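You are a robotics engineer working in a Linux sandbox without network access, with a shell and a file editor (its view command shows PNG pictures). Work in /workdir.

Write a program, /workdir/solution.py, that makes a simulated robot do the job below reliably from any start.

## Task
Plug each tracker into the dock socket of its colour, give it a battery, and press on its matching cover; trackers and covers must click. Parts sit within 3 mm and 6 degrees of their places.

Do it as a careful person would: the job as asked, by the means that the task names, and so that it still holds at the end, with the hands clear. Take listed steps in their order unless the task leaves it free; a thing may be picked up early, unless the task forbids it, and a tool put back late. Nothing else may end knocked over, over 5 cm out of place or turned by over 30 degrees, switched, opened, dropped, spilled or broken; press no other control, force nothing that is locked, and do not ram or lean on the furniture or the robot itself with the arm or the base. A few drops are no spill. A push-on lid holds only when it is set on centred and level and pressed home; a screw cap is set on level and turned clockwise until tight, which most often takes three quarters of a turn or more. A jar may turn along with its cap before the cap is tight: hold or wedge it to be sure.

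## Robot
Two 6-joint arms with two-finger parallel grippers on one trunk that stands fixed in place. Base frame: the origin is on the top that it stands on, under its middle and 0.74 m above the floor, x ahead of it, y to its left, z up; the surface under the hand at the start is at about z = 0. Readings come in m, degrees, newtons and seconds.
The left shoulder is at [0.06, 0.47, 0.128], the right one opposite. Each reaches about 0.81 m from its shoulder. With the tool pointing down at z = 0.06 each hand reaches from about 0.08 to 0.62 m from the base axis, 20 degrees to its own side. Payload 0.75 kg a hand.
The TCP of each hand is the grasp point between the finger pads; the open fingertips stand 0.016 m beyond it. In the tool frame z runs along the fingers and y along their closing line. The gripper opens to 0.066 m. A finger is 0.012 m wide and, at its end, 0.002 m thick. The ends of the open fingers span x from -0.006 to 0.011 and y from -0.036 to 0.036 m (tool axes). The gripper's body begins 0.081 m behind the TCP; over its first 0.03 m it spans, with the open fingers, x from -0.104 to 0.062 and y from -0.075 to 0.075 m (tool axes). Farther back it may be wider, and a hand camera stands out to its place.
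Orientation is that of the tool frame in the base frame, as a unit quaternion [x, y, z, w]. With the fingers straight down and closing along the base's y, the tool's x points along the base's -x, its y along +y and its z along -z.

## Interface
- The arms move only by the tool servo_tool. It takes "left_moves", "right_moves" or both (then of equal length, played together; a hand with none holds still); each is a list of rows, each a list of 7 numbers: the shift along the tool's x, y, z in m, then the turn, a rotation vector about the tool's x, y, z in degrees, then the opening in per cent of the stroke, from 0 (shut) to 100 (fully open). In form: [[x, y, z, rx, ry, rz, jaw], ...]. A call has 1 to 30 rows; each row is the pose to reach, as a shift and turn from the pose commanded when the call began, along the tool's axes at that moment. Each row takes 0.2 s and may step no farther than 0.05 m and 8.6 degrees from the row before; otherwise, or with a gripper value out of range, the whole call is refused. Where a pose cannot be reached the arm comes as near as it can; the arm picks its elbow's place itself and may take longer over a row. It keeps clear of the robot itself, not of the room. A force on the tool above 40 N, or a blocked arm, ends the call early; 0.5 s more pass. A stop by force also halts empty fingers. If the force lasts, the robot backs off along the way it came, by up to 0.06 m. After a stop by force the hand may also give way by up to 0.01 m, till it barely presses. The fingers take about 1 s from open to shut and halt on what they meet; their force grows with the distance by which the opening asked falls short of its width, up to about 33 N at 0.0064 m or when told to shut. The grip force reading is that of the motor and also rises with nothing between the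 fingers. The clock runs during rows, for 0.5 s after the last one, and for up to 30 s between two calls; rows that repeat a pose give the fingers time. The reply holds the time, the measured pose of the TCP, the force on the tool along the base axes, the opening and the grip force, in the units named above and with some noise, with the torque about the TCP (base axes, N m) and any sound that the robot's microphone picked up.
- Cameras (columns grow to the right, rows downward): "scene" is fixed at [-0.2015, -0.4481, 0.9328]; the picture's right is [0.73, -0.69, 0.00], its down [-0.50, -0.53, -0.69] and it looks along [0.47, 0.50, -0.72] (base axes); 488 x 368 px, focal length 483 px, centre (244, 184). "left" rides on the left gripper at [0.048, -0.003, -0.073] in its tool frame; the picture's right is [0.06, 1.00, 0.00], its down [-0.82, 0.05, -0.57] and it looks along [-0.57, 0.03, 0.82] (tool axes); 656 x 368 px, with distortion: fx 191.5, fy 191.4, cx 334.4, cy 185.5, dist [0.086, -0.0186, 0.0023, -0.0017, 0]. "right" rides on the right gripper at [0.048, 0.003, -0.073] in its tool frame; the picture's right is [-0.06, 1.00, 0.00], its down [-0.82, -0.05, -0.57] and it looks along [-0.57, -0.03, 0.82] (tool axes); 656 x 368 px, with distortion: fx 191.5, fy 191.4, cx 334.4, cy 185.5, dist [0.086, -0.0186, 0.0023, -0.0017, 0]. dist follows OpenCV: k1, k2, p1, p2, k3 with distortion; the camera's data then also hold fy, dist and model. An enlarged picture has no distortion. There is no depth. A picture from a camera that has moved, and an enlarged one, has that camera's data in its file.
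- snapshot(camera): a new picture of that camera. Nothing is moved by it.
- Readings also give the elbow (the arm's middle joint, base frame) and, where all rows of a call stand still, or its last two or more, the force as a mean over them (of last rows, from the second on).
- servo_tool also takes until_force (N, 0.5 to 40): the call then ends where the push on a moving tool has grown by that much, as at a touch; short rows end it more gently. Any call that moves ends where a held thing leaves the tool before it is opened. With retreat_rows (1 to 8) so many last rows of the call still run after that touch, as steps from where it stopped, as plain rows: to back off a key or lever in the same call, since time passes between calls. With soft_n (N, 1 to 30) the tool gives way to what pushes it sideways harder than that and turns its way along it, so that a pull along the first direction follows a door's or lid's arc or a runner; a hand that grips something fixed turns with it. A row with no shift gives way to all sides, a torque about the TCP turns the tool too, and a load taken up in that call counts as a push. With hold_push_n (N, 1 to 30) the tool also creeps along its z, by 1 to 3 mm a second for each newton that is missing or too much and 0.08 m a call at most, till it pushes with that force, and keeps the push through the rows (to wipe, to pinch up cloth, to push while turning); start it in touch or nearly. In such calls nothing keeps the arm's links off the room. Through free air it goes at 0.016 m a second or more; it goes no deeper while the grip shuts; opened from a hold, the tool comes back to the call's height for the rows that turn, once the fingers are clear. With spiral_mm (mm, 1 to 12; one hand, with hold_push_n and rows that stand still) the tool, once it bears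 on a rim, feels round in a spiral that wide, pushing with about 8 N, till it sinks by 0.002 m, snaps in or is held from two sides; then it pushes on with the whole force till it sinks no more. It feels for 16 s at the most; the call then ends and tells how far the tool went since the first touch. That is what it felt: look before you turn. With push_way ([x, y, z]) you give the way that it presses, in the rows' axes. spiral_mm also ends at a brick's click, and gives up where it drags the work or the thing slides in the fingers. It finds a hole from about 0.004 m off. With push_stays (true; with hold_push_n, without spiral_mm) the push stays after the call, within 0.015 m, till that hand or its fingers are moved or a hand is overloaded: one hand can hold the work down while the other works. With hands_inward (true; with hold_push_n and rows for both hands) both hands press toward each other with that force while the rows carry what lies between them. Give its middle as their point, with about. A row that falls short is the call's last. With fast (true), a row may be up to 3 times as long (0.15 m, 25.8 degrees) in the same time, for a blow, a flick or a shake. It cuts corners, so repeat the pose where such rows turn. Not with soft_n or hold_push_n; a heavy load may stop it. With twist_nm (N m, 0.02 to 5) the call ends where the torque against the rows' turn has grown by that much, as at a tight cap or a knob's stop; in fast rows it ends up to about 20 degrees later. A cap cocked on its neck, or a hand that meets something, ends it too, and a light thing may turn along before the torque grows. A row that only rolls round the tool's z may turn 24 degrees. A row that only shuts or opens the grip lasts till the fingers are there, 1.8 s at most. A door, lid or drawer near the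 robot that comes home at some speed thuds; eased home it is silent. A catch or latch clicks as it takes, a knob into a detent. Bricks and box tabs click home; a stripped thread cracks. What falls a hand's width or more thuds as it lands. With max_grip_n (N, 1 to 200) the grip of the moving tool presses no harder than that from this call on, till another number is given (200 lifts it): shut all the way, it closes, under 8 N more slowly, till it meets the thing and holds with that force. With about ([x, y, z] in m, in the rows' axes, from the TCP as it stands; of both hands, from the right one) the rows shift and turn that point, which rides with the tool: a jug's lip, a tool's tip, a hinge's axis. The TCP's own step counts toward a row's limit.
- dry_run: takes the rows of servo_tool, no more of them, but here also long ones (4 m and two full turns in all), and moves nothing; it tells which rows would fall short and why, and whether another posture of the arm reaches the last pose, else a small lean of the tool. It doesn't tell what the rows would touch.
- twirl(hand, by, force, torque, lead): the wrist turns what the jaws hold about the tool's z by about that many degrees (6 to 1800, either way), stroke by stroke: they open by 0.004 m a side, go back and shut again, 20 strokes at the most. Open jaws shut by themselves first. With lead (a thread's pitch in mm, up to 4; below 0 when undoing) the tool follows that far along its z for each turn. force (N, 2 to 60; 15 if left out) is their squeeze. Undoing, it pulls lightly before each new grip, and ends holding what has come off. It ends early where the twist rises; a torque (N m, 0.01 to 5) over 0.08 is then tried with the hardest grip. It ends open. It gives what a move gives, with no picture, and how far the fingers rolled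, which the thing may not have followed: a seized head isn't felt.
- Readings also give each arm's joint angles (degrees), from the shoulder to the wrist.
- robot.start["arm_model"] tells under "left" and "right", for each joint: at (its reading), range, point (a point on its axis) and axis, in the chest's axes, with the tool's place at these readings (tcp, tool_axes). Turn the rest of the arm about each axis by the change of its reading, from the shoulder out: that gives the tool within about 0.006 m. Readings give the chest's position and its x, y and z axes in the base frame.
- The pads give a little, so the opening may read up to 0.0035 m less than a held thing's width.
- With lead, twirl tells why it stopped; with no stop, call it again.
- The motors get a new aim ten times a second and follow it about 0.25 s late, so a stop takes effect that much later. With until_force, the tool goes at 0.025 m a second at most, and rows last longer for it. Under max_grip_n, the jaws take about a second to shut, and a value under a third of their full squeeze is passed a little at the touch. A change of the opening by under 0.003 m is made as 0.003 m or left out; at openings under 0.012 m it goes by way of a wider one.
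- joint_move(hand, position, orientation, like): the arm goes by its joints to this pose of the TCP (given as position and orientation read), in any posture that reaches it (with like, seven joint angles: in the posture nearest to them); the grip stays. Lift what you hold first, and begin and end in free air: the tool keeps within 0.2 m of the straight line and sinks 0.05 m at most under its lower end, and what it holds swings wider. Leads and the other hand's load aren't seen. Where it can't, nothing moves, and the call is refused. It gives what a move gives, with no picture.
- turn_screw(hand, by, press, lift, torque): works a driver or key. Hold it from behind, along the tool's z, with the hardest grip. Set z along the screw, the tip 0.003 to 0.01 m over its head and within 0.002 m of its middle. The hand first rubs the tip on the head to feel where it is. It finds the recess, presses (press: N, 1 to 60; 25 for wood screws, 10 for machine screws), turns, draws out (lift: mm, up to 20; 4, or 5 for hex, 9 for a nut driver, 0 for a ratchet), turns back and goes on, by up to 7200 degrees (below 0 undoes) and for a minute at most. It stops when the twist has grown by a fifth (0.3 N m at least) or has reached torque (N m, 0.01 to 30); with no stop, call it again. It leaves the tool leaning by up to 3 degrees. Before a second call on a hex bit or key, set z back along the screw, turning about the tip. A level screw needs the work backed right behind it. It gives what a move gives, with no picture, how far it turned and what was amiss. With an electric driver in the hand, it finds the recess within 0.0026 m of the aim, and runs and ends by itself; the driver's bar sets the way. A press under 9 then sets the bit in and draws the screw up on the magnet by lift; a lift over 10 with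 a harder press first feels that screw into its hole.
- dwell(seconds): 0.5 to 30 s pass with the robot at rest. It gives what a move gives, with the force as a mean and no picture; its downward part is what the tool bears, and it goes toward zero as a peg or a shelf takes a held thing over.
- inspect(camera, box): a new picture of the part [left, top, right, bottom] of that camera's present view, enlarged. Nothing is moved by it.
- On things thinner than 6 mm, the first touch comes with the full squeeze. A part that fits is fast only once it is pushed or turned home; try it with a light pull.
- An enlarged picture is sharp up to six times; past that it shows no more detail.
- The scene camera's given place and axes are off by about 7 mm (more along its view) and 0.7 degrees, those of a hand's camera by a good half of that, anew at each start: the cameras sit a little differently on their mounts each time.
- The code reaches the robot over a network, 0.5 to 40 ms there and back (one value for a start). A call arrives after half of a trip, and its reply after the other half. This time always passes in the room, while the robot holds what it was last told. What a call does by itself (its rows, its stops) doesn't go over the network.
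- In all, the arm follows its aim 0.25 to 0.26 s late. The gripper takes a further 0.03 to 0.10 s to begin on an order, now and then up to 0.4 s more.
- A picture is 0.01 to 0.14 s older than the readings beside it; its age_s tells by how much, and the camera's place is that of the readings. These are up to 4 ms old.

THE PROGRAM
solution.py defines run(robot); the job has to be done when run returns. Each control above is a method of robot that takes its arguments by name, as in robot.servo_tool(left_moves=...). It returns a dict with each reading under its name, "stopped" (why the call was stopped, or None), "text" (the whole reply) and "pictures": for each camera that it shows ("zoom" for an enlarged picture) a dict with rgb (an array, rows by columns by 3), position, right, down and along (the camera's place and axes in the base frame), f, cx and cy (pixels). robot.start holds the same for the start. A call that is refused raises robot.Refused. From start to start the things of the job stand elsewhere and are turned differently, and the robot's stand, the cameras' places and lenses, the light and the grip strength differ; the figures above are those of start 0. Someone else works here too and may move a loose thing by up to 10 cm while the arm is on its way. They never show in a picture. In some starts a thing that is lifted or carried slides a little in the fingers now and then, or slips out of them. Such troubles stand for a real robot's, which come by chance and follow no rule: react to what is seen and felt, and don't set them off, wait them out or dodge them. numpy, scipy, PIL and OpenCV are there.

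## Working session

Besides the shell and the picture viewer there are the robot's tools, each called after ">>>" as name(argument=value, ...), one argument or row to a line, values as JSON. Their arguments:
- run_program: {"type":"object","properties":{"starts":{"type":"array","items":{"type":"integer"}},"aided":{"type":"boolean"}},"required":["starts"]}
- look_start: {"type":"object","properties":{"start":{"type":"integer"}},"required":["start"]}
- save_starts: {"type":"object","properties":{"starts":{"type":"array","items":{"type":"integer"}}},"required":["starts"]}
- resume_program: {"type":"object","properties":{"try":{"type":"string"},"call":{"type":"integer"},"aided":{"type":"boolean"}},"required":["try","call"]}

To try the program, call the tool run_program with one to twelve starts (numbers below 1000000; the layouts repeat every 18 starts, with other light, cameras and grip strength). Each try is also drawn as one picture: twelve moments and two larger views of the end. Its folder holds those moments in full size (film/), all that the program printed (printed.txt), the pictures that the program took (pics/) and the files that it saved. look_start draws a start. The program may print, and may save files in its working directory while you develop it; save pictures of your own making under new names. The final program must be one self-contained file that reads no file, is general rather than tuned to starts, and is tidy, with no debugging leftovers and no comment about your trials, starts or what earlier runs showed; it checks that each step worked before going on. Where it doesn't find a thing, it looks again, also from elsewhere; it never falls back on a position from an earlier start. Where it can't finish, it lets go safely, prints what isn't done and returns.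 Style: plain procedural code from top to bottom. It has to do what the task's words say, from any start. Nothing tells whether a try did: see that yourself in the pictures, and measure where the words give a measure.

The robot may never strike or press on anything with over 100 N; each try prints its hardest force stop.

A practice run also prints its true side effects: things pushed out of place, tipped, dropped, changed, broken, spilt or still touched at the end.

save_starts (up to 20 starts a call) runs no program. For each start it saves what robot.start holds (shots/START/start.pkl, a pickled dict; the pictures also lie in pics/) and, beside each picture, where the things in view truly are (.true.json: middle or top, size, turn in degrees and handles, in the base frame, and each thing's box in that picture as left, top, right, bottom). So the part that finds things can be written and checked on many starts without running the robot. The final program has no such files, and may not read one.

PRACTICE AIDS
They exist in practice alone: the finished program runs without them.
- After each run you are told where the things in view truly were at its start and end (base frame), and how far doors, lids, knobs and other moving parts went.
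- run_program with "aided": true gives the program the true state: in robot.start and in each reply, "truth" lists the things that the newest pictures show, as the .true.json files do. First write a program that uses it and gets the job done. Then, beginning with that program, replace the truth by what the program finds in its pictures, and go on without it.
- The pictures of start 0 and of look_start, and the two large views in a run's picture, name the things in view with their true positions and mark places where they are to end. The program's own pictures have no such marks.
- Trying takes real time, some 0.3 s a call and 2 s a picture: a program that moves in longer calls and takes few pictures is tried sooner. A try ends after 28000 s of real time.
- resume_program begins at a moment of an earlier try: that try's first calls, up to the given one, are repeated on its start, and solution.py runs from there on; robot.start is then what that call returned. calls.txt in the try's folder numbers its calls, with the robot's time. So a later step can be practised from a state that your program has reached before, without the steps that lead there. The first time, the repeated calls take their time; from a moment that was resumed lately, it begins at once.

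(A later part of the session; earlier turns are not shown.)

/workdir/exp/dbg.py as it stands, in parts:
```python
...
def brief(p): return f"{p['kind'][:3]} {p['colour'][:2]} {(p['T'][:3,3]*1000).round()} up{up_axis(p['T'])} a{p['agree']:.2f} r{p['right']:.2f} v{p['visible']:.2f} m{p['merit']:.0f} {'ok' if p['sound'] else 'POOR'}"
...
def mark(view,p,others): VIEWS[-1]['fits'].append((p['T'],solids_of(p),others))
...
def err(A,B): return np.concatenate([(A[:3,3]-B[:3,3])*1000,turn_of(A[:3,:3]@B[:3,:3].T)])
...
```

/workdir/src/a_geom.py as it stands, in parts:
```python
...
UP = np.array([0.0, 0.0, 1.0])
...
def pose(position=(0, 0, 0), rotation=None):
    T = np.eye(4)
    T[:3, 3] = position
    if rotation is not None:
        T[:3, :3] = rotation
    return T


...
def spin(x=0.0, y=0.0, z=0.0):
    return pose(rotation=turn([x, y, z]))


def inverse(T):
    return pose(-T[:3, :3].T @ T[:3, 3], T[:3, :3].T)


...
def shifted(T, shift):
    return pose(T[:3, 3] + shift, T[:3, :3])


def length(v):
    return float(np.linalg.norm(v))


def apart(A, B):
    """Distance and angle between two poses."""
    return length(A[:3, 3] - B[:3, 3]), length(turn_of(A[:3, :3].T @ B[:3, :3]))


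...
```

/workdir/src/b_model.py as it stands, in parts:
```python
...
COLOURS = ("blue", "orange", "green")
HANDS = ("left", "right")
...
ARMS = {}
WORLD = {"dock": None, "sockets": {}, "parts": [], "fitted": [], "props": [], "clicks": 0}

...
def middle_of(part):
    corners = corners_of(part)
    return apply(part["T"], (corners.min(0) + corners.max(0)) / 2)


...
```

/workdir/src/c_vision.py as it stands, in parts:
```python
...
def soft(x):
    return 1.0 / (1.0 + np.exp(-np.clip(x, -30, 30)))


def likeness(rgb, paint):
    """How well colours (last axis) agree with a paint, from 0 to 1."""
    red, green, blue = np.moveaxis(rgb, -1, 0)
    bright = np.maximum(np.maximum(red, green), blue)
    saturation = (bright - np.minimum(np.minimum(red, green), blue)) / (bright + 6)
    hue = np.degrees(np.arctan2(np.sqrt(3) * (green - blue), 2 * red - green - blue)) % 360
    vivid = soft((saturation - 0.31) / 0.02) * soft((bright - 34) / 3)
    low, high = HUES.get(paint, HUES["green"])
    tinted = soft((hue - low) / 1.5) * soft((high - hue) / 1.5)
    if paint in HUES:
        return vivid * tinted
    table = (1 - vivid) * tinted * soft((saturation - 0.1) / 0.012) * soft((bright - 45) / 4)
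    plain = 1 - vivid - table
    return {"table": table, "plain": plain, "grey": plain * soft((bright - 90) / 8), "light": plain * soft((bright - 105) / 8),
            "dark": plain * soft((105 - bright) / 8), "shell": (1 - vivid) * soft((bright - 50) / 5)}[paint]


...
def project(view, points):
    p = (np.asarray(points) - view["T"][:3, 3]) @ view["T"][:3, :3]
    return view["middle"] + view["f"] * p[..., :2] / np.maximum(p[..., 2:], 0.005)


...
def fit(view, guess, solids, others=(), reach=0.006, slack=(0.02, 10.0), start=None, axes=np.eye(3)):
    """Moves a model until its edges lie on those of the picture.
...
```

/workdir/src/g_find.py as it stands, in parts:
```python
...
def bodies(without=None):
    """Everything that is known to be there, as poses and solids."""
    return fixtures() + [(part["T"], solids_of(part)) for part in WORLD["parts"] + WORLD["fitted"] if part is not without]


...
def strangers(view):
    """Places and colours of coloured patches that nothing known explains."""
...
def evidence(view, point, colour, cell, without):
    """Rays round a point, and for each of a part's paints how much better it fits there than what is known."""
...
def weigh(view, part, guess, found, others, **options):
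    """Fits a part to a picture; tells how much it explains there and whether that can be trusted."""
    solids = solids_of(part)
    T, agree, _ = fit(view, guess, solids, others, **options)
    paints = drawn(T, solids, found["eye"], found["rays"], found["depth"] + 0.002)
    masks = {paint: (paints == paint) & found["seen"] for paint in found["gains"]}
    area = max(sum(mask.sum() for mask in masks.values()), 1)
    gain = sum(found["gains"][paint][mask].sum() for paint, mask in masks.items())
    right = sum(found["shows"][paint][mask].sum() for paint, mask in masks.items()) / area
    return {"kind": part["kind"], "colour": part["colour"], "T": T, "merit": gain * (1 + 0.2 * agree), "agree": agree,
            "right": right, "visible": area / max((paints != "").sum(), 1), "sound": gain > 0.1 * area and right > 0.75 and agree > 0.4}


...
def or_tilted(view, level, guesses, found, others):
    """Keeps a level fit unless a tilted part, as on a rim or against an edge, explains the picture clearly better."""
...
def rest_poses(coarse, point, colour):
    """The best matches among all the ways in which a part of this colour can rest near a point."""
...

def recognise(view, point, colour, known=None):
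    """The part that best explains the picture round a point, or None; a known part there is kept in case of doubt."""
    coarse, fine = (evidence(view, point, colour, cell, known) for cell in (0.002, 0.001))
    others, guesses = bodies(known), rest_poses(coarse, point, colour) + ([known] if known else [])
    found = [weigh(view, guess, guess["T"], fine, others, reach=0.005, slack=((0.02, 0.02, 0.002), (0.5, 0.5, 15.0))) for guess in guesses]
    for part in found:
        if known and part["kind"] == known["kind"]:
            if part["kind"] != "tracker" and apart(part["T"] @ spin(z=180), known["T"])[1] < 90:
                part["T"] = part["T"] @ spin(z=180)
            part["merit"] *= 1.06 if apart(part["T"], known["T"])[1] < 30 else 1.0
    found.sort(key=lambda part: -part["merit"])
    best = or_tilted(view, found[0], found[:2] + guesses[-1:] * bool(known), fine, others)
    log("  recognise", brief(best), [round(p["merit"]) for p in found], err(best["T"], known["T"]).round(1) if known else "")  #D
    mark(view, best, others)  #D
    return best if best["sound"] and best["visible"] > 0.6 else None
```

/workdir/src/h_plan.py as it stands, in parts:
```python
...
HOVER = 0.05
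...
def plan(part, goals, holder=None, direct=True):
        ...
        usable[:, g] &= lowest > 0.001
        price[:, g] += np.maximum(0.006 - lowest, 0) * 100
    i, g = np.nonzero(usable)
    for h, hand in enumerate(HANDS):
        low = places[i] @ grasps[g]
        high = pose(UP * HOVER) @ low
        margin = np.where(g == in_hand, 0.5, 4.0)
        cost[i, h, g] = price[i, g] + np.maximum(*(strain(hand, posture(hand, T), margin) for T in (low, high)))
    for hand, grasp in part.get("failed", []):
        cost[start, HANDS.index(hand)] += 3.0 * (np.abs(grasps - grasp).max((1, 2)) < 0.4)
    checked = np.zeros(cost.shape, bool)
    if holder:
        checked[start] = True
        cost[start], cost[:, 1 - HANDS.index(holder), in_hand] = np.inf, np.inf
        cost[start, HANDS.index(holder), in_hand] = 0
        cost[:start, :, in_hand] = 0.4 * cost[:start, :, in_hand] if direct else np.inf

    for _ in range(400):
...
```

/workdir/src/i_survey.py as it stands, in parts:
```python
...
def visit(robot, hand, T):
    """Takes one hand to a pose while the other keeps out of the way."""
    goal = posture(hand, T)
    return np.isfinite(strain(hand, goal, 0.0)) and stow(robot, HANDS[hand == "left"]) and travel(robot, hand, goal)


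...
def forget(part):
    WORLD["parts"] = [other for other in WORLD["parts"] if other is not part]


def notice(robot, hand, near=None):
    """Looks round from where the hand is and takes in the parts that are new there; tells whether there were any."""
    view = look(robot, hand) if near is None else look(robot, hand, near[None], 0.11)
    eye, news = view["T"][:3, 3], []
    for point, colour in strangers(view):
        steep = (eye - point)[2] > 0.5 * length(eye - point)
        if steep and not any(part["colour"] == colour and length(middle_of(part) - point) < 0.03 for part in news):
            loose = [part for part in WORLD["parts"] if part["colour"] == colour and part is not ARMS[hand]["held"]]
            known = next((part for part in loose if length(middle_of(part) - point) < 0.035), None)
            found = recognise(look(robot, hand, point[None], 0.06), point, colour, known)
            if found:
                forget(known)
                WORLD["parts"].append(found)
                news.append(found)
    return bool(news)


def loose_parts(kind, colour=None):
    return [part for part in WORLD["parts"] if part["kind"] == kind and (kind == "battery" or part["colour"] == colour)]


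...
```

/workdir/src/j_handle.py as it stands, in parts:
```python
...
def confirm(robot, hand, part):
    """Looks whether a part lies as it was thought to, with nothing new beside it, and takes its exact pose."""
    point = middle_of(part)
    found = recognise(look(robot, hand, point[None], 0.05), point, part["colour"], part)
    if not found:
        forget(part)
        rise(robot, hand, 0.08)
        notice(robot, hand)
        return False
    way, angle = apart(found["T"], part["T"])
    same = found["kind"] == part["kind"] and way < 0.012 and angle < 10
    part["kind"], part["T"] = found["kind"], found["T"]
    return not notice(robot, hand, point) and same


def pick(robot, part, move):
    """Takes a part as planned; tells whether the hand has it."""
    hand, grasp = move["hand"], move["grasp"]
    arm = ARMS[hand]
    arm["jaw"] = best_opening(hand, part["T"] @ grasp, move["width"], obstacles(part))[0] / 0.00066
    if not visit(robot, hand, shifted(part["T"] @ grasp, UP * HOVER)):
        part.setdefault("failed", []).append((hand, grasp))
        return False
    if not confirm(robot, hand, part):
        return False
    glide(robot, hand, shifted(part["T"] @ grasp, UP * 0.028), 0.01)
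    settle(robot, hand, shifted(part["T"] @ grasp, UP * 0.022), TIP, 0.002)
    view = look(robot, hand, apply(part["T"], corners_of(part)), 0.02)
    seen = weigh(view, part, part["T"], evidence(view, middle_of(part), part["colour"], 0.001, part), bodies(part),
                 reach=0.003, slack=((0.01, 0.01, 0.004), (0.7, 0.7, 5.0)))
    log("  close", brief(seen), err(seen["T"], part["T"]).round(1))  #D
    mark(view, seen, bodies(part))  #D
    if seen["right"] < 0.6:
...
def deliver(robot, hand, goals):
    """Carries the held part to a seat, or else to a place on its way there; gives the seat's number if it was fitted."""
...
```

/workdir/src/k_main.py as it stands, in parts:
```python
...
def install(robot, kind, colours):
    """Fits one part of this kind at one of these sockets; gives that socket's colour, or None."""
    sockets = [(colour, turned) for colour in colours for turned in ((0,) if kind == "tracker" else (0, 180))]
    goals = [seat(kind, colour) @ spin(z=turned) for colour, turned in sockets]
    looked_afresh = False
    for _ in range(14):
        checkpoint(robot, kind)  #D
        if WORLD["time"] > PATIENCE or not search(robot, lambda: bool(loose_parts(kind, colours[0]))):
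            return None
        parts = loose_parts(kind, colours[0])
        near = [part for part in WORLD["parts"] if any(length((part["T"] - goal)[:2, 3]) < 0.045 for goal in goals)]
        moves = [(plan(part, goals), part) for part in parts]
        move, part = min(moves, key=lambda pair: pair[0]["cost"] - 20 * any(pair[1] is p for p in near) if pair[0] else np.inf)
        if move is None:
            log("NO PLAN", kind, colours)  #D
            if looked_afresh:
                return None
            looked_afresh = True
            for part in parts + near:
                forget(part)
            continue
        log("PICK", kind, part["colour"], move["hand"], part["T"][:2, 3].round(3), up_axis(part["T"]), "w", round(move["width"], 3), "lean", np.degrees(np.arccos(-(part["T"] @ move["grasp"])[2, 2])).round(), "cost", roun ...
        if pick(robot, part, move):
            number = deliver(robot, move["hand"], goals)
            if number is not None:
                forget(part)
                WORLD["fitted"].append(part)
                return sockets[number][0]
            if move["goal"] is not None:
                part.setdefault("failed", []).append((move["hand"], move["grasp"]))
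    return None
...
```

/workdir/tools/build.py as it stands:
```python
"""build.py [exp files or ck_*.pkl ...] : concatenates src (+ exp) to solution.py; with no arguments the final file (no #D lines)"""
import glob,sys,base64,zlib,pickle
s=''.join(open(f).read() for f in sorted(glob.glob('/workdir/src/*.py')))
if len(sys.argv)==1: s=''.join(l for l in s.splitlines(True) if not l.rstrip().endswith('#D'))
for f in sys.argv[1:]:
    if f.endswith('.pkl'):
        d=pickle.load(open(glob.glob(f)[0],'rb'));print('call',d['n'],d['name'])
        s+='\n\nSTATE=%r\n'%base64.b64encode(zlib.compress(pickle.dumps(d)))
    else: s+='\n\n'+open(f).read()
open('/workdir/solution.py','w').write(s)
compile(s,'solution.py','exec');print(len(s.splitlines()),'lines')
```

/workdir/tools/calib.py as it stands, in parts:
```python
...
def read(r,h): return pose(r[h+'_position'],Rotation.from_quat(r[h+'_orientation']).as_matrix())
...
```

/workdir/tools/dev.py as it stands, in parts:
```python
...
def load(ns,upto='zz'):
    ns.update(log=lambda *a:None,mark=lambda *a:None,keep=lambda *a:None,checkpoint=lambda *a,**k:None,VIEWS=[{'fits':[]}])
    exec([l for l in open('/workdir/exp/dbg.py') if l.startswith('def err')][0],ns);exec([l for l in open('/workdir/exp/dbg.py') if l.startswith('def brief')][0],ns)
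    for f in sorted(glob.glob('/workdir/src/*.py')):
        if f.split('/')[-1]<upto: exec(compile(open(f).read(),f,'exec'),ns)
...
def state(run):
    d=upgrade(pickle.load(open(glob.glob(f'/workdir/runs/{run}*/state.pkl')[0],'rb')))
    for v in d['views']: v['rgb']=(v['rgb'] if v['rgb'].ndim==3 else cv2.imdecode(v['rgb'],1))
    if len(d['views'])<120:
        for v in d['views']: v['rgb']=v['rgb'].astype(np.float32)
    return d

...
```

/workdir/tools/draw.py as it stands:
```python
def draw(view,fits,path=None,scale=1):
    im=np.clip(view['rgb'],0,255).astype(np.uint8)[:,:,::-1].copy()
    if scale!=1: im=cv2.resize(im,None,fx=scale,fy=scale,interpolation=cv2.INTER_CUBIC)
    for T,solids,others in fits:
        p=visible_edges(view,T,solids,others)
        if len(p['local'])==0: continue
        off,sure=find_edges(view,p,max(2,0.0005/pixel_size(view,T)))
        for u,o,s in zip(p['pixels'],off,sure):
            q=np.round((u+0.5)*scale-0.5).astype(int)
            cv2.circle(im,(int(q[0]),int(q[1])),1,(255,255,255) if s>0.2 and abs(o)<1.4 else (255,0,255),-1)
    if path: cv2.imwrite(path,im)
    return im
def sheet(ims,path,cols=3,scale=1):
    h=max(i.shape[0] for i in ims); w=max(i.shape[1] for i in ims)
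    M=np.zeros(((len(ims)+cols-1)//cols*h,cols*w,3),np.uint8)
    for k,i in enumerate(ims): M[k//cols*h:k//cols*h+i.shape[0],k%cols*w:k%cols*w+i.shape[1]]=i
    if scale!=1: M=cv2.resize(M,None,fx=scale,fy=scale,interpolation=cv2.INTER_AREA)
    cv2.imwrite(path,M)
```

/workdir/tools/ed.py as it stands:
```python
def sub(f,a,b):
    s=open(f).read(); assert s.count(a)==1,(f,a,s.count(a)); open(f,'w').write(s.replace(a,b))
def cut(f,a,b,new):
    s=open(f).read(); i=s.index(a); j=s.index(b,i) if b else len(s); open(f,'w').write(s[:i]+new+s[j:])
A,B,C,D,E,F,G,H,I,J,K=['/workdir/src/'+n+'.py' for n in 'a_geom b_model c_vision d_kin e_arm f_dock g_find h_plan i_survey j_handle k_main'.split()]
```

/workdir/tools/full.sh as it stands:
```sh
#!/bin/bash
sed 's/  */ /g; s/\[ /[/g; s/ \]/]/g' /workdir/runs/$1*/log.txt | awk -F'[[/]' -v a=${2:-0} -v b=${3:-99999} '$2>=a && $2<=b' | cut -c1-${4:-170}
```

View /workdir/view/a.png

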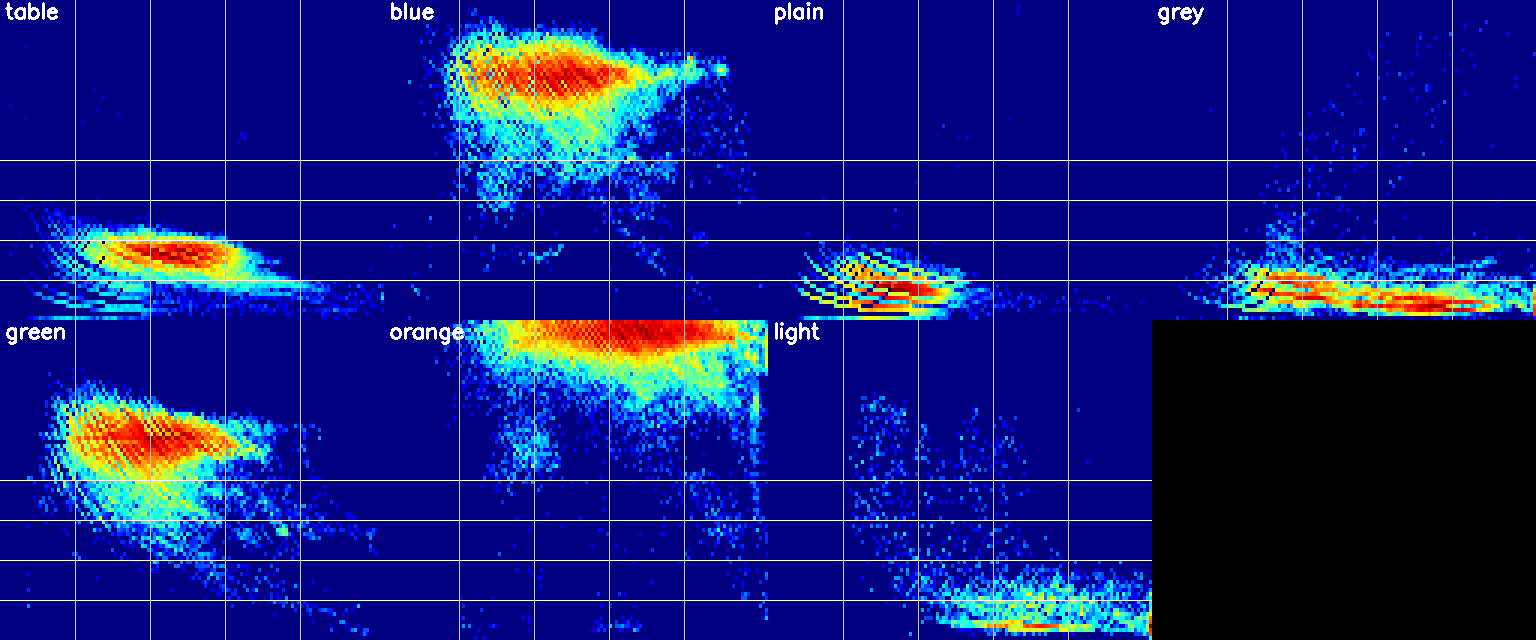

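```bash
cd /workdir && cat > /tmp/cmp.py <<'EOF'
exec(open('/workdir/tools/dev.py').read());load(globals())
R={};ns=0
for run in sys.argv[1:]:
    S=state(run);ARMS.update(S['ARMS']);WORLD.update(S['WORLD'])
    for i,v in enumerate(S['views']):
        WORLD['parts']=v['parts'];WORLD['fitted']=v['fitted']
        if v['tag'] in('pick','measure_grip') and v['fits'] and i%2==0:
            v['rgb']=v['rgb'].astype(np.float32);T,sol,others=v['fits'][0]
            T2,a,c=fit(v,T,sol,others,reach=0.003,slack=((0.01,0.01,0.004),(0.7,0.7,5.0)))
            R.setdefault([s['paint'] for s in sol if s['paint'] in COLOURS+('yellow',)][0],[]).append([a,length(T2[:3,3]-T[:3,3])*1000])
        if v['tag']=='notice' and not v['fits'] and i%2:
            v['rgb']=v['rgb'].astype(np.float32)
            for h in HANDS: ARMS[h]['held']=None
            ns+=len(strangers(v))
for k,x in sorted(R.items()): x=np.array(x);print(k,len(x),np.percentile(x[:,0],[2,10,50]),np.percentile(x[:,1],[50,95,100]))
print('strangers',ns)
EOF
python3 /tmp/cmp.py 025_start14 025_start17 025_start8 022_start11 022_start9
cat > /tmp/e.py <<'EOF'
exec(open('/workdir/tools/ed.py').read())
sub(C,'''vivid = soft((saturation - 0.31) / 0.02) * soft''','''vivid = soft((saturation - np.clip(0.37 - 0.0009 * bright, 0.19, 0.31)) / 0.016) * soft''')
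sub(G,'''"sound": gain > 0.1 * area and right > 0.75 and agree > 0.4}''','''
            "sound": gain > 0.1 * area and (right > 0.75 and agree > 0.4 or right > 0.55 and agree > 0.7)}'''.replace("\n","",0))
s=open(G).read().replace('max((paints != "").sum(), 1), \n','max((paints != "").sum(), 1),\n');open(G,'w').write(s)
cut(G,'def recognise(',None,'''def alike(a, b):
    """Tells whether two findings are the same part in the same pose."""
    way, angle = apart(a["T"], b["T"])
    return a["kind"] == b["kind"] and way < 0.012 and angle < 10


def recognise(view, point, colour, known=None):
    """The part that best explains the picture round a point, or None; a known part there is kept in case of doubt."""
    coarse, fine = (evidence(view, point, colour, cell, known) for cell in (0.002, 0.001))
    others, guesses = bodies(known), rest_poses(coarse, point, colour) + ([known] if known else [])
    found = [weigh(view, guess, guess["T"], fine, others, reach=0.005, slack=((0.02, 0.02, 0.002), (0.5, 0.5, 15.0))) for guess in guesses]
    for part in found:
        if known and part["kind"] == known["kind"]:
            if part["kind"] != "tracker" and apart(part["T"] @ spin(z=180), known["T"])[1] < 90:
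                part["T"] = part["T"] @ spin(z=180)
            part["merit"] *= 1.06 if alike(part, known) else 1.0
    ranked = sorted(found, key=lambda part: -part["merit"])
    kept = known and found[-1]["sound"] and found[-1]["agree"] > ranked[0]["agree"] + 0.15
    best = or_tilted(view, found[-1] if kept else ranked[0], ranked[:2] + guesses[-1:] * bool(known), fine, others)
    log("  recognise", brief(best), [round(p["merit"]) for p in found], err(best["T"], known["T"]).round(1) if known else "")  #D
    mark(view, best, others)  #D
    return best if best["sound"] and best["visible"] > 0.6 else None
''')
sub(I,'''            if found:
                forget(known)''','''            if found and not (known and alike(found, known)):
                forget(known)''')
sub(J,'''    way, angle = apart(found["T"], part["T"])
    same = found["kind"] == part["kind"] and way < 0.012 and angle < 10
''','''    same = alike(found, part)
''')
sub(J,'''    if not visit(robot, hand, shifted(part["T"] @ grasp, UP * HOVER)):
        part.setdefault("failed", []).append((hand, grasp))
        return False
    if not confirm(robot, hand, part):
''','''    if not visit(robot, hand, shifted(part["T"] @ grasp, UP * HOVER)) or not confirm(robot, hand, part):
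''')
sub(J,'''        part.setdefault("failed", []).append((hand, grasp))
''','')
sub(H,'''    for hand, grasp in part.get("failed", []):
        cost[start, HANDS.index(hand)] += 3.0 *''','''    for hand, grasp in WORLD["failed"]:
        cost[start, HANDS.index(hand)] += 2.0 *''')
sub(B,'''"props": [], "clicks": 0}''','''"props": [], "failed": [], "clicks": 0, "time": 0.0}''')
cut(K,'''        if pick(robot, part, move):''','''    return None


def work''','''        taken = pick(robot, part, move)
        number = deliver(robot, move["hand"], goals) if taken else None
        if number is not None:
            forget(part)
            WORLD["fitted"].append(part)
            return sockets[number][0]
        if not taken or move["goal"] is not None:
            WORLD["failed"].append((move["hand"], move["grasp"]))
''')
sub(K,'''    looked_afresh = False
''','''    looked_afresh, WORLD["failed"] = False, []
''')
EOF
python3 /tmp/e.py; sed -n '/^def weigh/,/^def quality/p' src/g_find.py | tail -6; python3 /tmp/cmp.py 025_start14 025_start17 025_start8 022_start11 022_start9
cat > /tmp/t3.py <<'EOF'
exec(open('/workdir/tools/dev.py').read());load(globals())
log=lambda *a:print(*[str(x)[:150] for x in a])
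for run,i,col in(('025_start16',84,'green'),('025_start14',40,'blue'),('025_start14',93,'blue')):
    S=state(run);ARMS.update(S['ARMS']);WORLD.update(S['WORLD']);v=S['views'][i];v['rgb']=v['rgb'].astype(np.float32);WORLD['parts']=v['parts'];WORLD['fitted']=v['fitted']
    k=loose_parts('tracker',col)[0];recognise(v,middle_of(k),col,k)
S=state('025_start17');ARMS.update(S['ARMS']);WORLD.update(S['WORLD']);v=S['views'][127];v['rgb']=v['rgb'].astype(np.float32);WORLD['parts']=v['parts'];WORLD['fitted']=v['fitted'];print([(p,c,project(v,p)) for p,c in strangers(v)])
EOF
python3 /tmp/t3.py
```

```text
blue 48 [0.669 0.771 0.884] [0.02  0.132 0.166]
green 51 [0.499 0.657 0.859] [0.018 0.088 0.458]
orange 50 [0.639 0.789 0.911] [0.009 0.142 0.518]
yellow 51 [0.637 0.686 0.92 ] [0.018 0.173 0.726]
strangers 41
    return {"kind": part["kind"], "colour": part["colour"], "T": T, "merit": gain * (1 + 0.2 * agree), "agree": agree,
            "right": right, "visible": area / max((paints != "").sum(), 1),
            "sound": gain > 0.1 * area and (right > 0.75 and agree > 0.4 or right > 0.55 and agree > 0.7)}


def quality(trial):
blue 48 [0.705 0.781 0.9  ] [0.025 1.537 2.588]
green 51 [0.518 0.711 0.863] [0.03  1.063 2.168]
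orange 50 [0.627 0.807 0.936] [0.016 0.975 1.469]
yellow 51 [0.575 0.663 0.841] [0.025 0.303 0.703]
strangers 50
  recognise tra gr [115. 223.  14.] up(0, 1, 0) a0.96 r0.95 v0.87 m2284 ok [2284, 2281, 1599, 1138, 1595, 1117, 1178, 2284] [-0.1 -0.9  0.3  0.8  0.5 -0.2]
    tilted tra bl [373. 335.  14.] up(0, 1, 0) a0.46 r0.85 v1.00 m2129 ok | tra bl [373. 335.  14.] up(0, 1, 0) a0.47 r0.85 v1.00 m1992 ok [-0.  -0.1 -0.3  0.5 -1.3  0.4]
  recognise tra bl [373. 335.  14.] up(0, 1, 0) a0.46 r0.85 v1.00 m2129 ok [2112, 1945, 1305, 1723, 1491, 2129, 1466, 2129] [-0.8  0.2  0.4 -0.1 -0.  -0.3]
    tilted tra bl [373. 335.  15.] up(0, 1, 0) a0.49 r0.86 v1.00 m2175 ok | tra bl [373. 335.  13.] up(0, 1, 0) a0.53 r0.83 v1.00 m1978 ok [ 0.1 -0.4 -1.3  2.1 -4.3  0.9]
  recognise tra bl [373. 335.  15.] up(0, 1, 0) a0.49 r0.86 v1.00 m2175 ok [2036, 1983, 2175, 1681, 1428, 1430, 1330, 2175] [-0.2 -0.1  0.6 -0.2 -0.3 -0.4]
[(array([0.351, 0.08 , 0.04 ]), 'orange', array([325.351, 194.127]))]
```

```bash
cd /workdir && cat > /tmp/e.py <<'EOF'
exec(open('/workdir/tools/ed.py').read())
sub(C,'''"shell": (1 - vivid) * soft((bright - 50) / 5)}''','''"shell": soft((0.31 - saturation) / 0.02) * soft((bright - 50) / 5)}''')
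EOF
python3 /tmp/e.py; sed -i "s|^            R.setdefault|            if length(T2[:3,3]-T[:3,3])>0.0008: print(run,i,v['tag'],round(a,2),err(T2,T).round(1))\n            R.setdefault|" /tmp/cmp.py; python3 /tmp/cmp.py 025_start14 025_start17 025_start8 022_start11 022_start9
```

```text
025_start14 180 measure_grip 0.85 [ 0.  -0.2  1.  -0.4  0.5 -0.9]
025_start14 182 measure_grip 0.84 [-0.1 -0.3  0.8 -0.8  0.6 -0.6]
025_start14 186 measure_grip 0.87 [ 0.3  0.3  1.4  0.2  0.6 -1.1]
025_start14 208 measure_grip 0.85 [-0.4  0.1 -1.   0.3  1.1 -0.1]
025_start14 210 measure_grip 0.85 [-0.7  0.6 -2.   0.6 -0.7 -0.2]
025_start17 182 measure_grip 0.86 [-0.4 -0.1 -1.  -0.2  1.2  0. ]
025_start8 166 measure_grip 0.97 [ 0.4 -0.1  1.  -0.1 -1.4  0. ]
025_start8 168 measure_grip 0.96 [ 0.5  0.1  1.3  0.4 -1.2 -0.5]
025_start8 172 measure_grip 0.95 [ 0.3  0.2  1.6  0.2 -0.8 -0. ]
025_start8 174 measure_grip 0.78 [ 0.8  0.4  2.4  0.6  0.5 -0.4]
025_start8 176 measure_grip 0.91 [-0.   0.   2.  -0.   0.3 -0. ]
022_start9 122 measure_grip 0.96 [ 0.3  0.   0.8  0.1 -0.9 -0.1]
022_start9 124 measure_grip 0.96 [ 0.3  0.2  1.   0.5 -0.9 -0.3]
022_start9 126 measure_grip 0.81 [ 0.2  0.1  0.9  0.4 -0.6 -0.1]
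022_start9 128 measure_grip 0.95 [ 0.1  0.1  0.9  0.3 -0.4 -0.1]
022_start9 136 measure_grip 0.92 [ 0.2 -0.8  1.  -1.1 -0.4 -0.6]
blue 48 [0.705 0.781 0.9  ] [0.025 1.537 2.588]
green 51 [0.518 0.711 0.863] [0.03  1.063 2.168]
orange 50 [0.624 0.807 0.936] [0.016 0.976 1.469]
yellow 51 [0.603 0.685 0.92 ] [0.018 0.213 0.706]
strangers 50
```

```bash
cd /workdir && cat > /tmp/v.py <<'EOF'
exec(open('/workdir/tools/dev.py').read());load(globals());exec(open('/workdir/tools/draw.py').read())
S=state('025_start8');ARMS.update(S['ARMS']);WORLD.update(S['WORLD']);ims=[]
for i in (174,168):
    v=S['views'][i];v['rgb']=v['rgb'].astype(np.float32);T,sol,others=v['fits'][0]
    print(T[:3,3],v['tool'][:3,3],(inverse(v['tool'])@T)[:3,3])
    for sl in (((0.01,0.01,0.004),(0.7,0.7,5.0)),(0.01,20.)):
        T2,a,c=fit(v,T,sol,others,reach=0.003,slack=sl);print(a,err(T2,T).round(1))
    ims+=[draw(v,[(T,sol,others)]),draw(v,[(T2,sol,others)])]
sheet(ims,'/workdir/view/a.png',2,1.1)
EOF
python3 /tmp/v.py; tools/full.sh 025_start8 900 1200 | grep "grip\|stands\|felt\|seated\|miss"|cut -c1-140
```

```text
[0.291 0.135 0.061] [0.289 0.135 0.082] [-0.001 -0.001  0.021]
0.7849056603773585 [ 0.8  0.4  2.4  0.6  0.5 -0.4]
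0.9657794676806084 [-1.5 -1.   1.2 -2.1  4.6  1.4]
[0.287 0.135 0.071] [0.286 0.135 0.096] [ 0.002 -0.     0.025]
0.9570552147239264 [ 0.5  0.1  1.3  0.4 -1.2 -0.5]
0.9418960244648318 [ 0.6  0.2  1.3  0.6 -1.6 -0.5]
[915/153] seated cov gr [288. -33. 61.] up(0, 0, 1) a1.00 r0.99 v1.00 m1554 ok [0.1 2. 2.3 3.3 0.2 -0.5]
[937/157] grip cov or [438. 502. 44.] up(0, 0, 1) a0.97 r1.00 v0.89 m2253 ok [0. -0.3 0.1 0.2 -0.4 0.] 0.0487
[941/158] grip cov or [287. 47. 112.] up(0, 0, 1) a0.85 r0.99 v0.88 m2004 ok [0.1 0.1 -0.4 -0.1 0.3 -0.2] 0.0487
[944/159] grip cov or [287. 50. 77.] up(0, 0, 1) a0.98 r0.99 v0.88 m1978 ok [0.2 -0.1 -0.1 0.2 0.7 0.2] 0.0487
[944/159] miss [1.6 -0. -7.6] 0.6
[949/160] grip cov or [288. 50. 69.] up(0, 0, 1) a0.99 r0.99 v0.88 m1984 ok [-0. -0. -0. 0.1 -0.3 0.] 0.0487
[949/160] miss [0.3 0. 0.3] 0.2
[955/160] stands at [1.1 -0.3 6. -0.1 -0. 0.3]
[956/160] felt to [1.3 0.2 -0.7 -0.6 -0.3 -0.2]
[962/161] seated cov or [289. 50. 59.] up(0, 0, 1) a1.00 r0.99 v1.00 m1654 ok [0.5 -0. 0.6 -0.1 -1.2 0.]
[988/165] grip cov bl [383. 162. 47.] up(0, 0, 1) a1.00 r0.99 v0.89 m2313 ok [0.3 -0.1 0.4 0.2 1. -0.2] 0.0487
[993/166] grip cov bl [286. 132. 109.] up(0, 0, 1) a0.80 r0.99 v0.89 m1954 ok [-0.5 -0.1 0.8 0.3 -1.8 0.1] 0.0487
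[996/167] grip cov bl [288. 133. 81.] up(0, 0, 1) a0.83 r0.99 v0.90 m1872 ok [0.1 0.5 1.1 -0.5 3.9 -0.3] 0.0487
[996/167] miss [-0.1 2.1 -12.4] 4.1
[1001/168] grip cov bl [287. 135. 71.] up(0, 0, 1) a0.83 r0.99 v0.89 m1962 ok [0.1 -0.5 -0.9 0.3 -2.9 0.2] 0.0487
[1001/168] miss [1.2 -0.3 -2.] 2.7
[1016/169] grip cov bl [286. 134. 67.] up(0, 0, 1) a0.82 r0.99 v0.90 m1905 ok [-0.1 0.4 1. -0.2 2.8 -0.1] 0.0487
[1016/169] miss [1.7 0.5 1.5] 2.7
[1038/169] stands at [0.5 -0.6 4.2 -0.4 -0.5 0.3]
[1039/169] felt to [6. -0.2 -0.1 -0.5 -0.1 -1.1]
[1040/170] grip cov bl [292. 134. 61.] up(0, 0, 1) a0.89 r0.99 v0.88 m1908 ok [-1.1 -0.3 -2.9 0.4 -8.6 0.3] 0.0487
[1045/171] grip cov bl [288. 137. 74.] up(0, 0, 1) a0.87 r0.99 v0.88 m1730 ok [-1.3 -0. 0.1 0.5 -4.1 0.4] 0.0487
[1045/171] miss [0.3 -2.1 -5.6] 4.0
[1052/172] grip cov bl [287. 135. 69.] up(0, 0, 1) a0.85 r0.99 v0.88 m1717 ok [-0. -0. -0.1 -0. -0.2 -0.] 0.0487
[1052/172] miss [1.6 -0.1 0.] 0.3
[1055/173] grip cov bl [289. 135. 69.] up(0, 0, 1) a0.80 r0.99 v0.89 m1722 ok [1.1 -0.2 0.4 0.1 4.6 0.2] 0.0487
[1055/173] miss [-0.4 0.2 0.3] 4.7
[1069/173] stands at [-0.3 1.4 5.4 -0. 0. 0.3]
[1070/173] felt to [5. -0.3 0.1 -0.4 -0. -1.5]
[1071/174] grip cov bl [291. 135. 61.] up(0, 0, 1) a0.90 r0.99 v0.87 m1725 ok [-1.4 -0.4 -2.4 0.8 -8.9 0.4] 0.049
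[1076/175] grip cov bl [288. 129. 67.] up(0, 0, 1) a0.81 r0.99 v0.87 m1530 ok [-1.3 0.3 -0.1 -0.1 -3.9 -0.2] 0.049
[1076/175] miss [0.4 6.1 1.4] 3.8
[1089/176] grip cov bl [288. 135. 68.] up(0, 0, 1) a0.81 r0.99 v0.87 m1356 ok [-0.1 0.1 0.1 -0.6 -0.2 -0.5] 0.049
[1089/176] miss [0.7 0.1 0.8] 0.3
[1097/176] stands at [0.5 -0.5 5.4 -0.5 -0.5 0.2]
[1098/176] felt to [0.9 -0.4 -1. -0.4 -0.2 0.2]
[1104/177] seated cov bl [288. 136. 60.] up(0, 0, 1) a0.99 r1.00 v1.00 m1305 ok [-0. 0.9 1.2 1.9 0.1 0.1]
```

View /workdir/view/a.png

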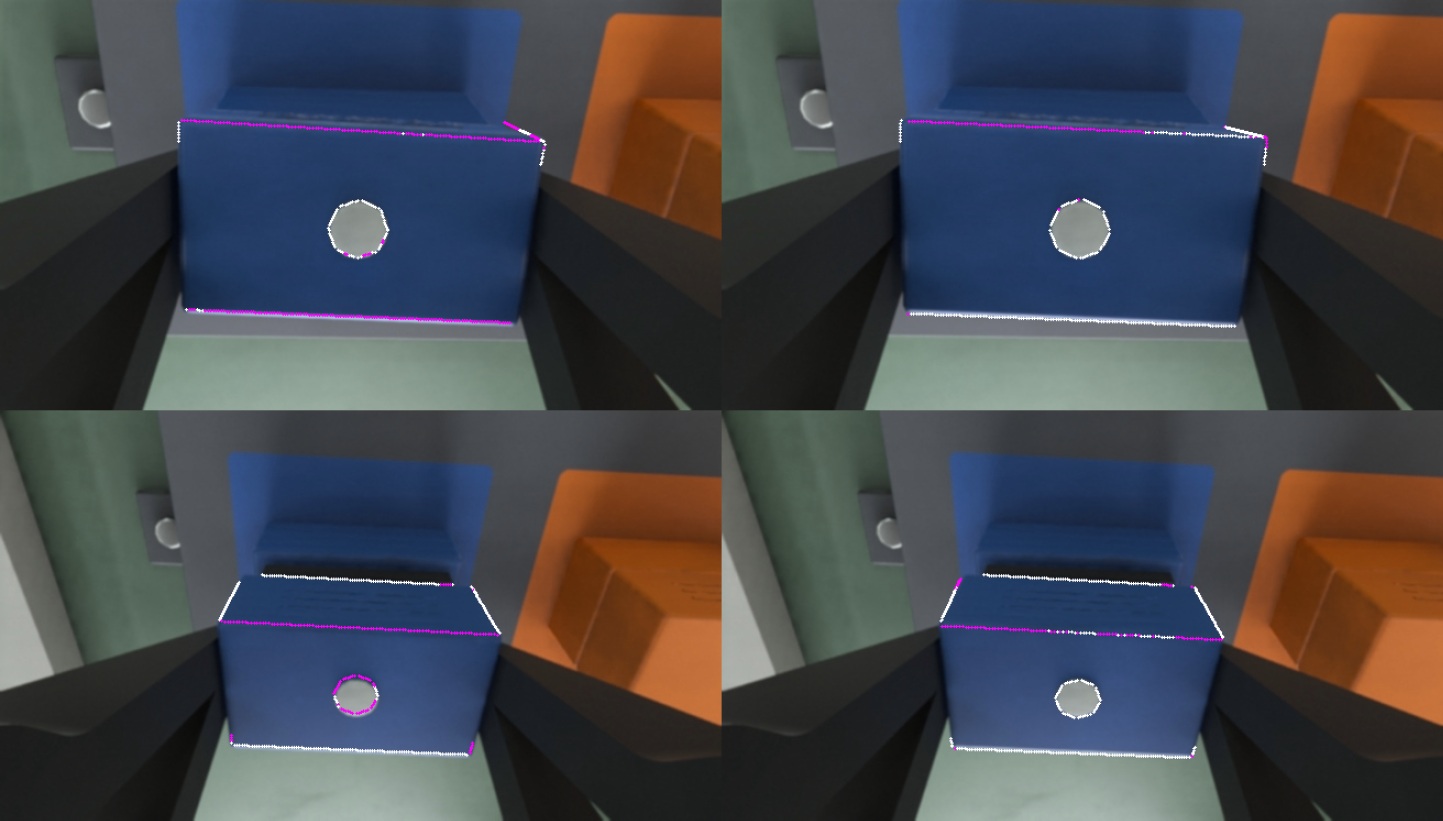

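```bash
cd /workdir && python3 tools/build.py exp/dbg.py
```

```text
1743 lines
```

>>> run_program(
  starts=[108,109,110,111,112,113,115,124],
)

```text
start 108: the program ran to its end; ended at 870 s after 915 calls; force stops 0; side effects: none; picture: runs/026_start108/film.png
truly, at the start (base frame, m): backup battery middle [0.123, -0.024, 0.016], turned 138.0 degrees; backup battery middle [0.249, 0.08, 0.016], turned -56.0 degrees; backup battery middle [0.483, -0.245, 0.016], turned -105.0 degrees; blue tracker middle [0.205, 0.171, 0.014], turned -24.0 degrees; blue tracker cover middle [0.332, 0.531, 0.013], turned 31.0 degrees; orange tracker middle [0.425, 0.485, 0.014], turned 156.0 degrees; orange tracker cover middle [0.556, 0.308, 0.013], turned 81.0 degrees; green tracker middle [0.186, 0.358, 0.014], turned -170.0 degrees; green tracker cover middle [0.283, 0.465, 0.013], turned 12.0 degrees; battery holder middle [0.335, -0.25, 0.01], turned -90.0 degrees; tracker holder middle [0.335, 0.285, 0.011], turned -90.0 degrees
truly, at the end (base frame, m): blue tracker middle [0.335, 0.135, 0.043], turned -90.0 degrees; blue tracker cover middle [0.335, 0.135, 0.071], turned -90.0 degrees; orange tracker middle [0.335, 0.05, 0.043], turned -90.0 degrees; orange tracker cover middle [0.335, 0.05, 0.071], turned -90.0 degrees; green tracker middle [0.335, -0.035, 0.043], turned -90.0 degrees; green tracker cover middle [0.335, -0.035, 0.071], turned 90.0 degrees; tracker holder middle [0.335, 0.285, 0.011], turned -90.0 degrees; battery holder middle [0.335, -0.25, 0.01], turned -90.0 degrees
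truly, parts that move: monitor arm turns from -25 (shut) to 20 (open) degrees: -0 at the start, -0 to -0 on the way, -0 at the end
All three trackers are plugged in, with battery and cover.

start 109: the program ran to its end; ended at 967 s after 964 calls; force stops 1, the hardest at 40 N; side effects: none; picture: runs/026_start109/film.png
truly, at the start (base frame, m): backup battery middle [0.18, -0.295, 0.016], turned -22.0 degrees; backup battery middle [0.119, -0.079, 0.016], turned 164.0 degrees; backup battery middle [0.242, -0.426, 0.016], turned 80.0 degrees; blue tracker middle [0.479, 0.148, 0.014], turned -99.0 degrees; blue tracker cover middle [0.476, 0.216, 0.013], turned -28.0 degrees; orange tracker middle [0.194, 0.111, 0.014], turned -122.0 degrees; orange tracker cover middle [0.392, 0.284, 0.013], turned -113.0 degrees; green tracker middle [0.185, -0.116, 0.014], turned -33.0 degrees; green tracker cover middle [0.186, 0.241, 0.013], turned -81.0 degrees; tracker holder middle [0.325, 0.177, 0.011], turned -89.0 degrees; battery holder middle [0.335, -0.35, 0.01], turned -90.0 degrees; leaflet middle [0.596, -0.131, 0.133], turned -86.0 degrees
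truly, at the end (base frame, m): blue tracker middle [0.335, 0.035, 0.043], turned -90.0 degrees; blue tracker cover middle [0.335, 0.035, 0.071], turned 90.0 degrees; orange tracker middle [0.335, -0.05, 0.043], turned -90.0 degrees; orange tracker cover middle [0.335, -0.05, 0.071], turned 90.0 degrees; green tracker middle [0.335, -0.135, 0.043], turned -90.0 degrees; green tracker cover middle [0.335, -0.135, 0.071], turned 90.0 degrees; battery holder middle [0.335, -0.35, 0.01], turned -90.0 degrees; tracker holder middle [0.325, 0.177, 0.011], turned -89.0 degrees
truly, parts that move: ticket machine cover turns from 0 (shut) to 105 (open) degrees: -0 at the start, -0 to -0 on the way, -0 at the end
All three trackers are plugged in, with battery and cover.

start 110: the program ran to its end; ended at 1190 s after 1213 calls; force stops 5, the hardest at 50 N; side effects: none; picture: runs/026_start110/film.png
truly, at the start (base frame, m): backup battery middle [0.33, -0.227, 0.016], turned 173.0 degrees; backup battery middle [0.202, 0.008, 0.016], turned -134.0 degrees; backup battery middle [0.269, -0.01, 0.016], turned 53.0 degrees; blue tracker middle [0.519, 0.319, 0.014], turned -122.0 degrees; blue tracker cover middle [0.197, 0.326, 0.013], turned -86.0 degrees; orange tracker middle [0.261, 0.146, 0.014], turned 55.0 degrees; orange tracker cover middle [0.396, 0.448, 0.013], turned -49.0 degrees; green tracker middle [0.175, 0.127, 0.014], turned 63.0 degrees; green tracker cover middle [0.222, 0.43, 0.013], turned 43.0 degrees; battery holder middle [0.335, -0.3, 0.01], turned -90.0 degrees; tracker holder middle [0.391, 0.245, 0.011], turned -87.0 degrees; leaflet middle [0.586, -0.102, 0.133], turned -100.0 degrees
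truly, at the end (base frame, m): blue tracker middle [0.335, 0.085, 0.043], turned -90.0 degrees; blue tracker cover middle [0.335, 0.085, 0.071], turned 90.0 degrees; orange tracker middle [0.335, 0.0, 0.043], turned -90.0 degrees; orange tracker cover middle [0.335, 0.0, 0.071], turned 90.0 degrees; green tracker middle [0.335, -0.085, 0.043], turned -90.0 degrees; green tracker cover middle [0.335, -0.085, 0.071], turned -90.0 degrees; battery holder middle [0.335, -0.3, 0.01], turned -90.0 degrees; tracker holder middle [0.391, 0.245, 0.011], turned -87.0 degrees
All three trackers are plugged in, with battery and cover.

start 111: the program ran to its end; ended at 1109 s after 1107 calls; force stops 1, the hardest at 40 N; side effects: none; picture: runs/026_start111/film.png
truly, at the start (base frame, m): backup battery middle [0.418, -0.147, 0.016], turned 156.0 degrees; backup battery middle [0.162, 0.001, 0.016], turned -142.0 degrees; backup battery middle [0.249, -0.203, 0.016], turned 47.0 degrees; blue tracker middle [0.42, 0.16, 0.014], turned -59.0 degrees; blue tracker cover middle [0.437, 0.345, 0.013], turned -159.0 degrees; orange tracker middle [0.398, -0.041, 0.014], turned -107.0 degrees; orange tracker cover middle [0.209, 0.043, 0.013], turned -94.0 degrees; green tracker middle [0.211, 0.146, 0.014], turned -147.0 degrees; green tracker cover middle [0.076, 0.26, 0.013], turned -92.0 degrees; tracker holder middle [0.285, 0.235, 0.011], turned -90.0 degrees; leaflet middle [0.581, 0.01, 0.133], turned -91.0 degrees; battery holder middle [0.285, -0.3, 0.01], turned -90.0 degrees
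truly, at the end (base frame, m): backup battery middle [0.285, -0.085, 0.062], turned 90.0 degrees; backup battery middle [0.285, 0.0, 0.062], turned 90.0 degrees; blue tracker middle [0.285, 0.085, 0.043], turned -90.0 degrees; blue tracker cover middle [0.285, 0.085, 0.071], turned 90.0 degrees; orange tracker middle [0.285, 0.0, 0.043], turned -90.0 degrees; orange tracker cover middle [0.285, 0.0, 0.071], turned 90.0 degrees; green tracker middle [0.285, -0.085, 0.043], turned -90.0 degrees; green tracker cover middle [0.285, -0.085, 0.071], turned 90.0 degrees; battery holder middle [0.285, -0.3, 0.01], turned -90.0 degrees; tracker holder middle [0.285, 0.235, 0.011], turned -90.0 degrees
All three trackers are plugged in, with battery and cover.

start 112: the program ran to its end; ended at 938 s after 931 calls; force stops 0; side effects: none; picture: runs/026_start112/film.png
truly, at the start (base frame, m): backup battery middle [0.426, -0.119, 0.016], turned -91.0 degrees; backup battery middle [0.136, -0.101, 0.016], turned -39.0 degrees; backup battery middle [0.457, 0.062, 0.016], turned -43.0 degrees; blue tracker middle [0.232, -0.036, 0.014], turned -75.0 degrees; blue tracker cover middle [0.413, 0.127, 0.013], turned 174.0 degrees; orange tracker middle [0.277, 0.448, 0.014], turned -60.0 degrees; orange tracker cover middle [0.448, 0.202, 0.013], turned 39.0 degrees; green tracker middle [0.493, 0.306, 0.014], turned -174.0 degrees; green tracker cover middle [0.167, 0.154, 0.013], turned -134.0 degrees; tracker holder middle [0.335, 0.285, 0.011], turned -90.0 degrees; battery holder middle [0.335, -0.25, 0.01], turned -90.0 degrees; leaflet middle [0.605, 0.037, 0.133], turned -86.0 degrees
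truly, at the end (base frame, m): backup battery middle [0.335, 0.05, 0.062], turned 89.0 degrees; blue tracker middle [0.335, 0.135, 0.043], turned -90.0 degrees; blue tracker cover middle [0.335, 0.135, 0.071], turned -90.0 degrees; orange tracker middle [0.335, 0.05, 0.043], turned -90.0 degrees; orange tracker cover middle [0.335, 0.05, 0.071], turned -90.0 degrees; green tracker middle [0.335, -0.035, 0.043], turned -90.0 degrees; green tracker cover middle [0.335, -0.035, 0.071], turned 90.0 degrees; tracker holder middle [0.335, 0.285, 0.011], turned -90.0 degrees; battery holder middle [0.335, -0.25, 0.01], turned -90.0 degrees
All three trackers are plugged in, with battery and cover.

start 113: the program ran to its end; ended at 1068 s after 1061 calls; force stops 0; side effects: none; picture: runs/026_start113/film.png
truly, at the start (base frame, m): backup battery middle [0.137, -0.335, 0.016], turned 111.0 degrees; backup battery middle [0.318, -0.187, 0.016], turned 129.0 degrees; backup battery middle [0.281, -0.143, 0.016], turned 152.0 degrees; blue tracker middle [0.392, 0.401, 0.014], turned 80.0 degrees; blue tracker cover middle [0.281, 0.36, 0.013], turned 24.0 degrees; orange tracker middle [0.433, 0.1, 0.014], turned 32.0 degrees; orange tracker cover middle [0.483, 0.206, 0.013], turned -126.0 degrees; green tracker middle [0.438, -0.033, 0.014], turned -165.0 degrees; green tracker cover middle [0.149, 0.01, 0.013], turned 6.0 degrees; tracker holder middle [0.335, 0.235, 0.011], turned -90.0 degrees; battery holder middle [0.335, -0.3, 0.01], turned -90.0 degrees; leaflet middle [0.63, 0.042, 0.133], turned -89.0 degrees
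truly, at the end (base frame, m): blue tracker middle [0.335, 0.085, 0.043], turned -90.0 degrees; blue tracker cover middle [0.335, 0.085, 0.071], turned -90.0 degrees; orange tracker middle [0.335, 0.0, 0.043], turned -90.0 degrees; orange tracker cover middle [0.335, 0.0, 0.071], turned -90.0 degrees; green tracker middle [0.335, -0.085, 0.043], turned -90.0 degrees; green tracker cover middle [0.335, -0.085, 0.071], turned -90.0 degrees; battery holder middle [0.335, -0.3, 0.01], turned -90.0 degrees; tracker holder middle [0.335, 0.235, 0.011], turned -90.0 degrees
All three trackers are plugged in, with battery and cover.

start 115: the program ran to its end; ended at 1047 s after 1046 calls; force stops 0; side effects: none; picture: runs/026_start115/film.png
truly, at the start (base frame, m): backup battery middle [0.478, -0.311, 0.016], turned -173.0 degrees; backup battery middle [0.408, -0.293, 0.016], turned -124.0 degrees; backup battery middle [0.339, -0.219, 0.016], turned 85.0 degrees; blue tracker middle [0.423, 0.349, 0.014], turned -76.0 degrees; blue tracker cover middle [0.28, 0.43, 0.013], turned -112.0 degrees; orange tracker middle [0.409, 0.052, 0.014], turned 109.0 degrees; orange tracker cover middle [0.356, 0.306, 0.013], turned -75.0 degrees; green tracker middle [0.204, 0.38, 0.014], turned 65.0 degrees; green tracker cover middle [0.56, 0.256, 0.013], turned -3.0 degrees; leaflet middle [0.553, -0.037, 0.133], turned -90.0 degrees; tracker holder middle [0.285, 0.185, 0.011], turned -90.0 degrees; battery holder middle [0.285, -0.35, 0.01], turned -90.0 degrees
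truly, at the end (base frame, m): backup battery middle [0.285, 0.034, 0.062], turned 90.0 degrees; backup battery middle [0.285, -0.136, 0.062], turned 90.0 degrees; backup battery middle [0.285, -0.05, 0.062], turned 90.0 degrees; blue tracker middle [0.285, 0.035, 0.043], turned -90.0 degrees; blue tracker cover middle [0.285, 0.035, 0.071], turned 90.0 degrees; orange tracker middle [0.285, -0.05, 0.043], turned -90.0 degrees; orange tracker cover middle [0.285, -0.05, 0.071], turned -90.0 degrees; green tracker middle [0.285, -0.135, 0.043], turned -90.0 degrees; green tracker cover middle [0.285, -0.135, 0.071], turned -90.0 degrees; battery holder middle [0.285, -0.35, 0.01], turned -90.0 degrees; tracker holder middle [0.285, 0.185, 0.011], turned -90.0 degrees
truly, parts that move: monitor arm turns from -25 (shut) to 20 (open) degrees: -0 at the start, -0 to -0 on the way, -0 at the end
All three trackers are plugged in, with battery and cover.

start 124: the program ran to its end; ended at 1074 s after 1057 calls; force stops 0; side effects: none; picture: runs/026_start124/film.png
truly, at the start (base frame, m): backup battery middle [0.146, -0.111, 0.016], turned -144.0 degrees; backup battery middle [0.335, -0.214, 0.016], turned 139.0 degrees; backup battery middle [0.421, -0.434, 0.016], turned 145.0 degrees; blue tracker middle [0.215, 0.349, 0.014], turned -6.0 degrees; blue tracker cover middle [0.47, 0.382, 0.013], turned -20.0 degrees; orange tracker middle [0.375, -0.087, 0.014], turned -155.0 degrees; orange tracker cover middle [0.305, 0.438, 0.013], turned 61.0 degrees; green tracker middle [0.357, 0.136, 0.014], turned 172.0 degrees; green tracker cover middle [0.188, 0.072, 0.013], turned 66.0 degrees; leaflet middle [0.574, -0.05,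 0.133], turned -90.0 degrees; tracker holder middle [0.321, 0.203, 0.011], turned -91.0 degrees; battery holder middle [0.285, -0.35, 0.01], turned -90.0 degrees
truly, at the end (base frame, m): backup battery middle [0.285, -0.135, 0.062], turned -90.0 degrees; blue tracker middle [0.285, 0.035, 0.043], turned -90.0 degrees; blue tracker cover middle [0.285, 0.035, 0.071], turned 90.0 degrees; orange tracker middle [0.285, -0.05, 0.043], turned -90.0 degrees; orange tracker cover middle [0.285, -0.05, 0.071], turned -90.0 degrees; green tracker middle [0.285, -0.135, 0.043], turned -90.0 degrees; green tracker cover middle [0.285, -0.135, 0.071], turned -90.0 degrees; battery holder middle [0.285, -0.35, 0.01], turned -90.0 degrees; tracker holder middle [0.321, 0.204, 0.011], turned -91.0 degrees; ticket machine cover middle [0.008, 0.83, 0.242], turned to -0.0 degrees (shut 0.0, open 105.0)
truly, parts that move: ticket machine cover turns from 0 (shut) to 105 (open) degrees: -0 at the start, -0 to -0 on the way, -0 at the end
All three trackers are plugged in, with battery and cover.
```

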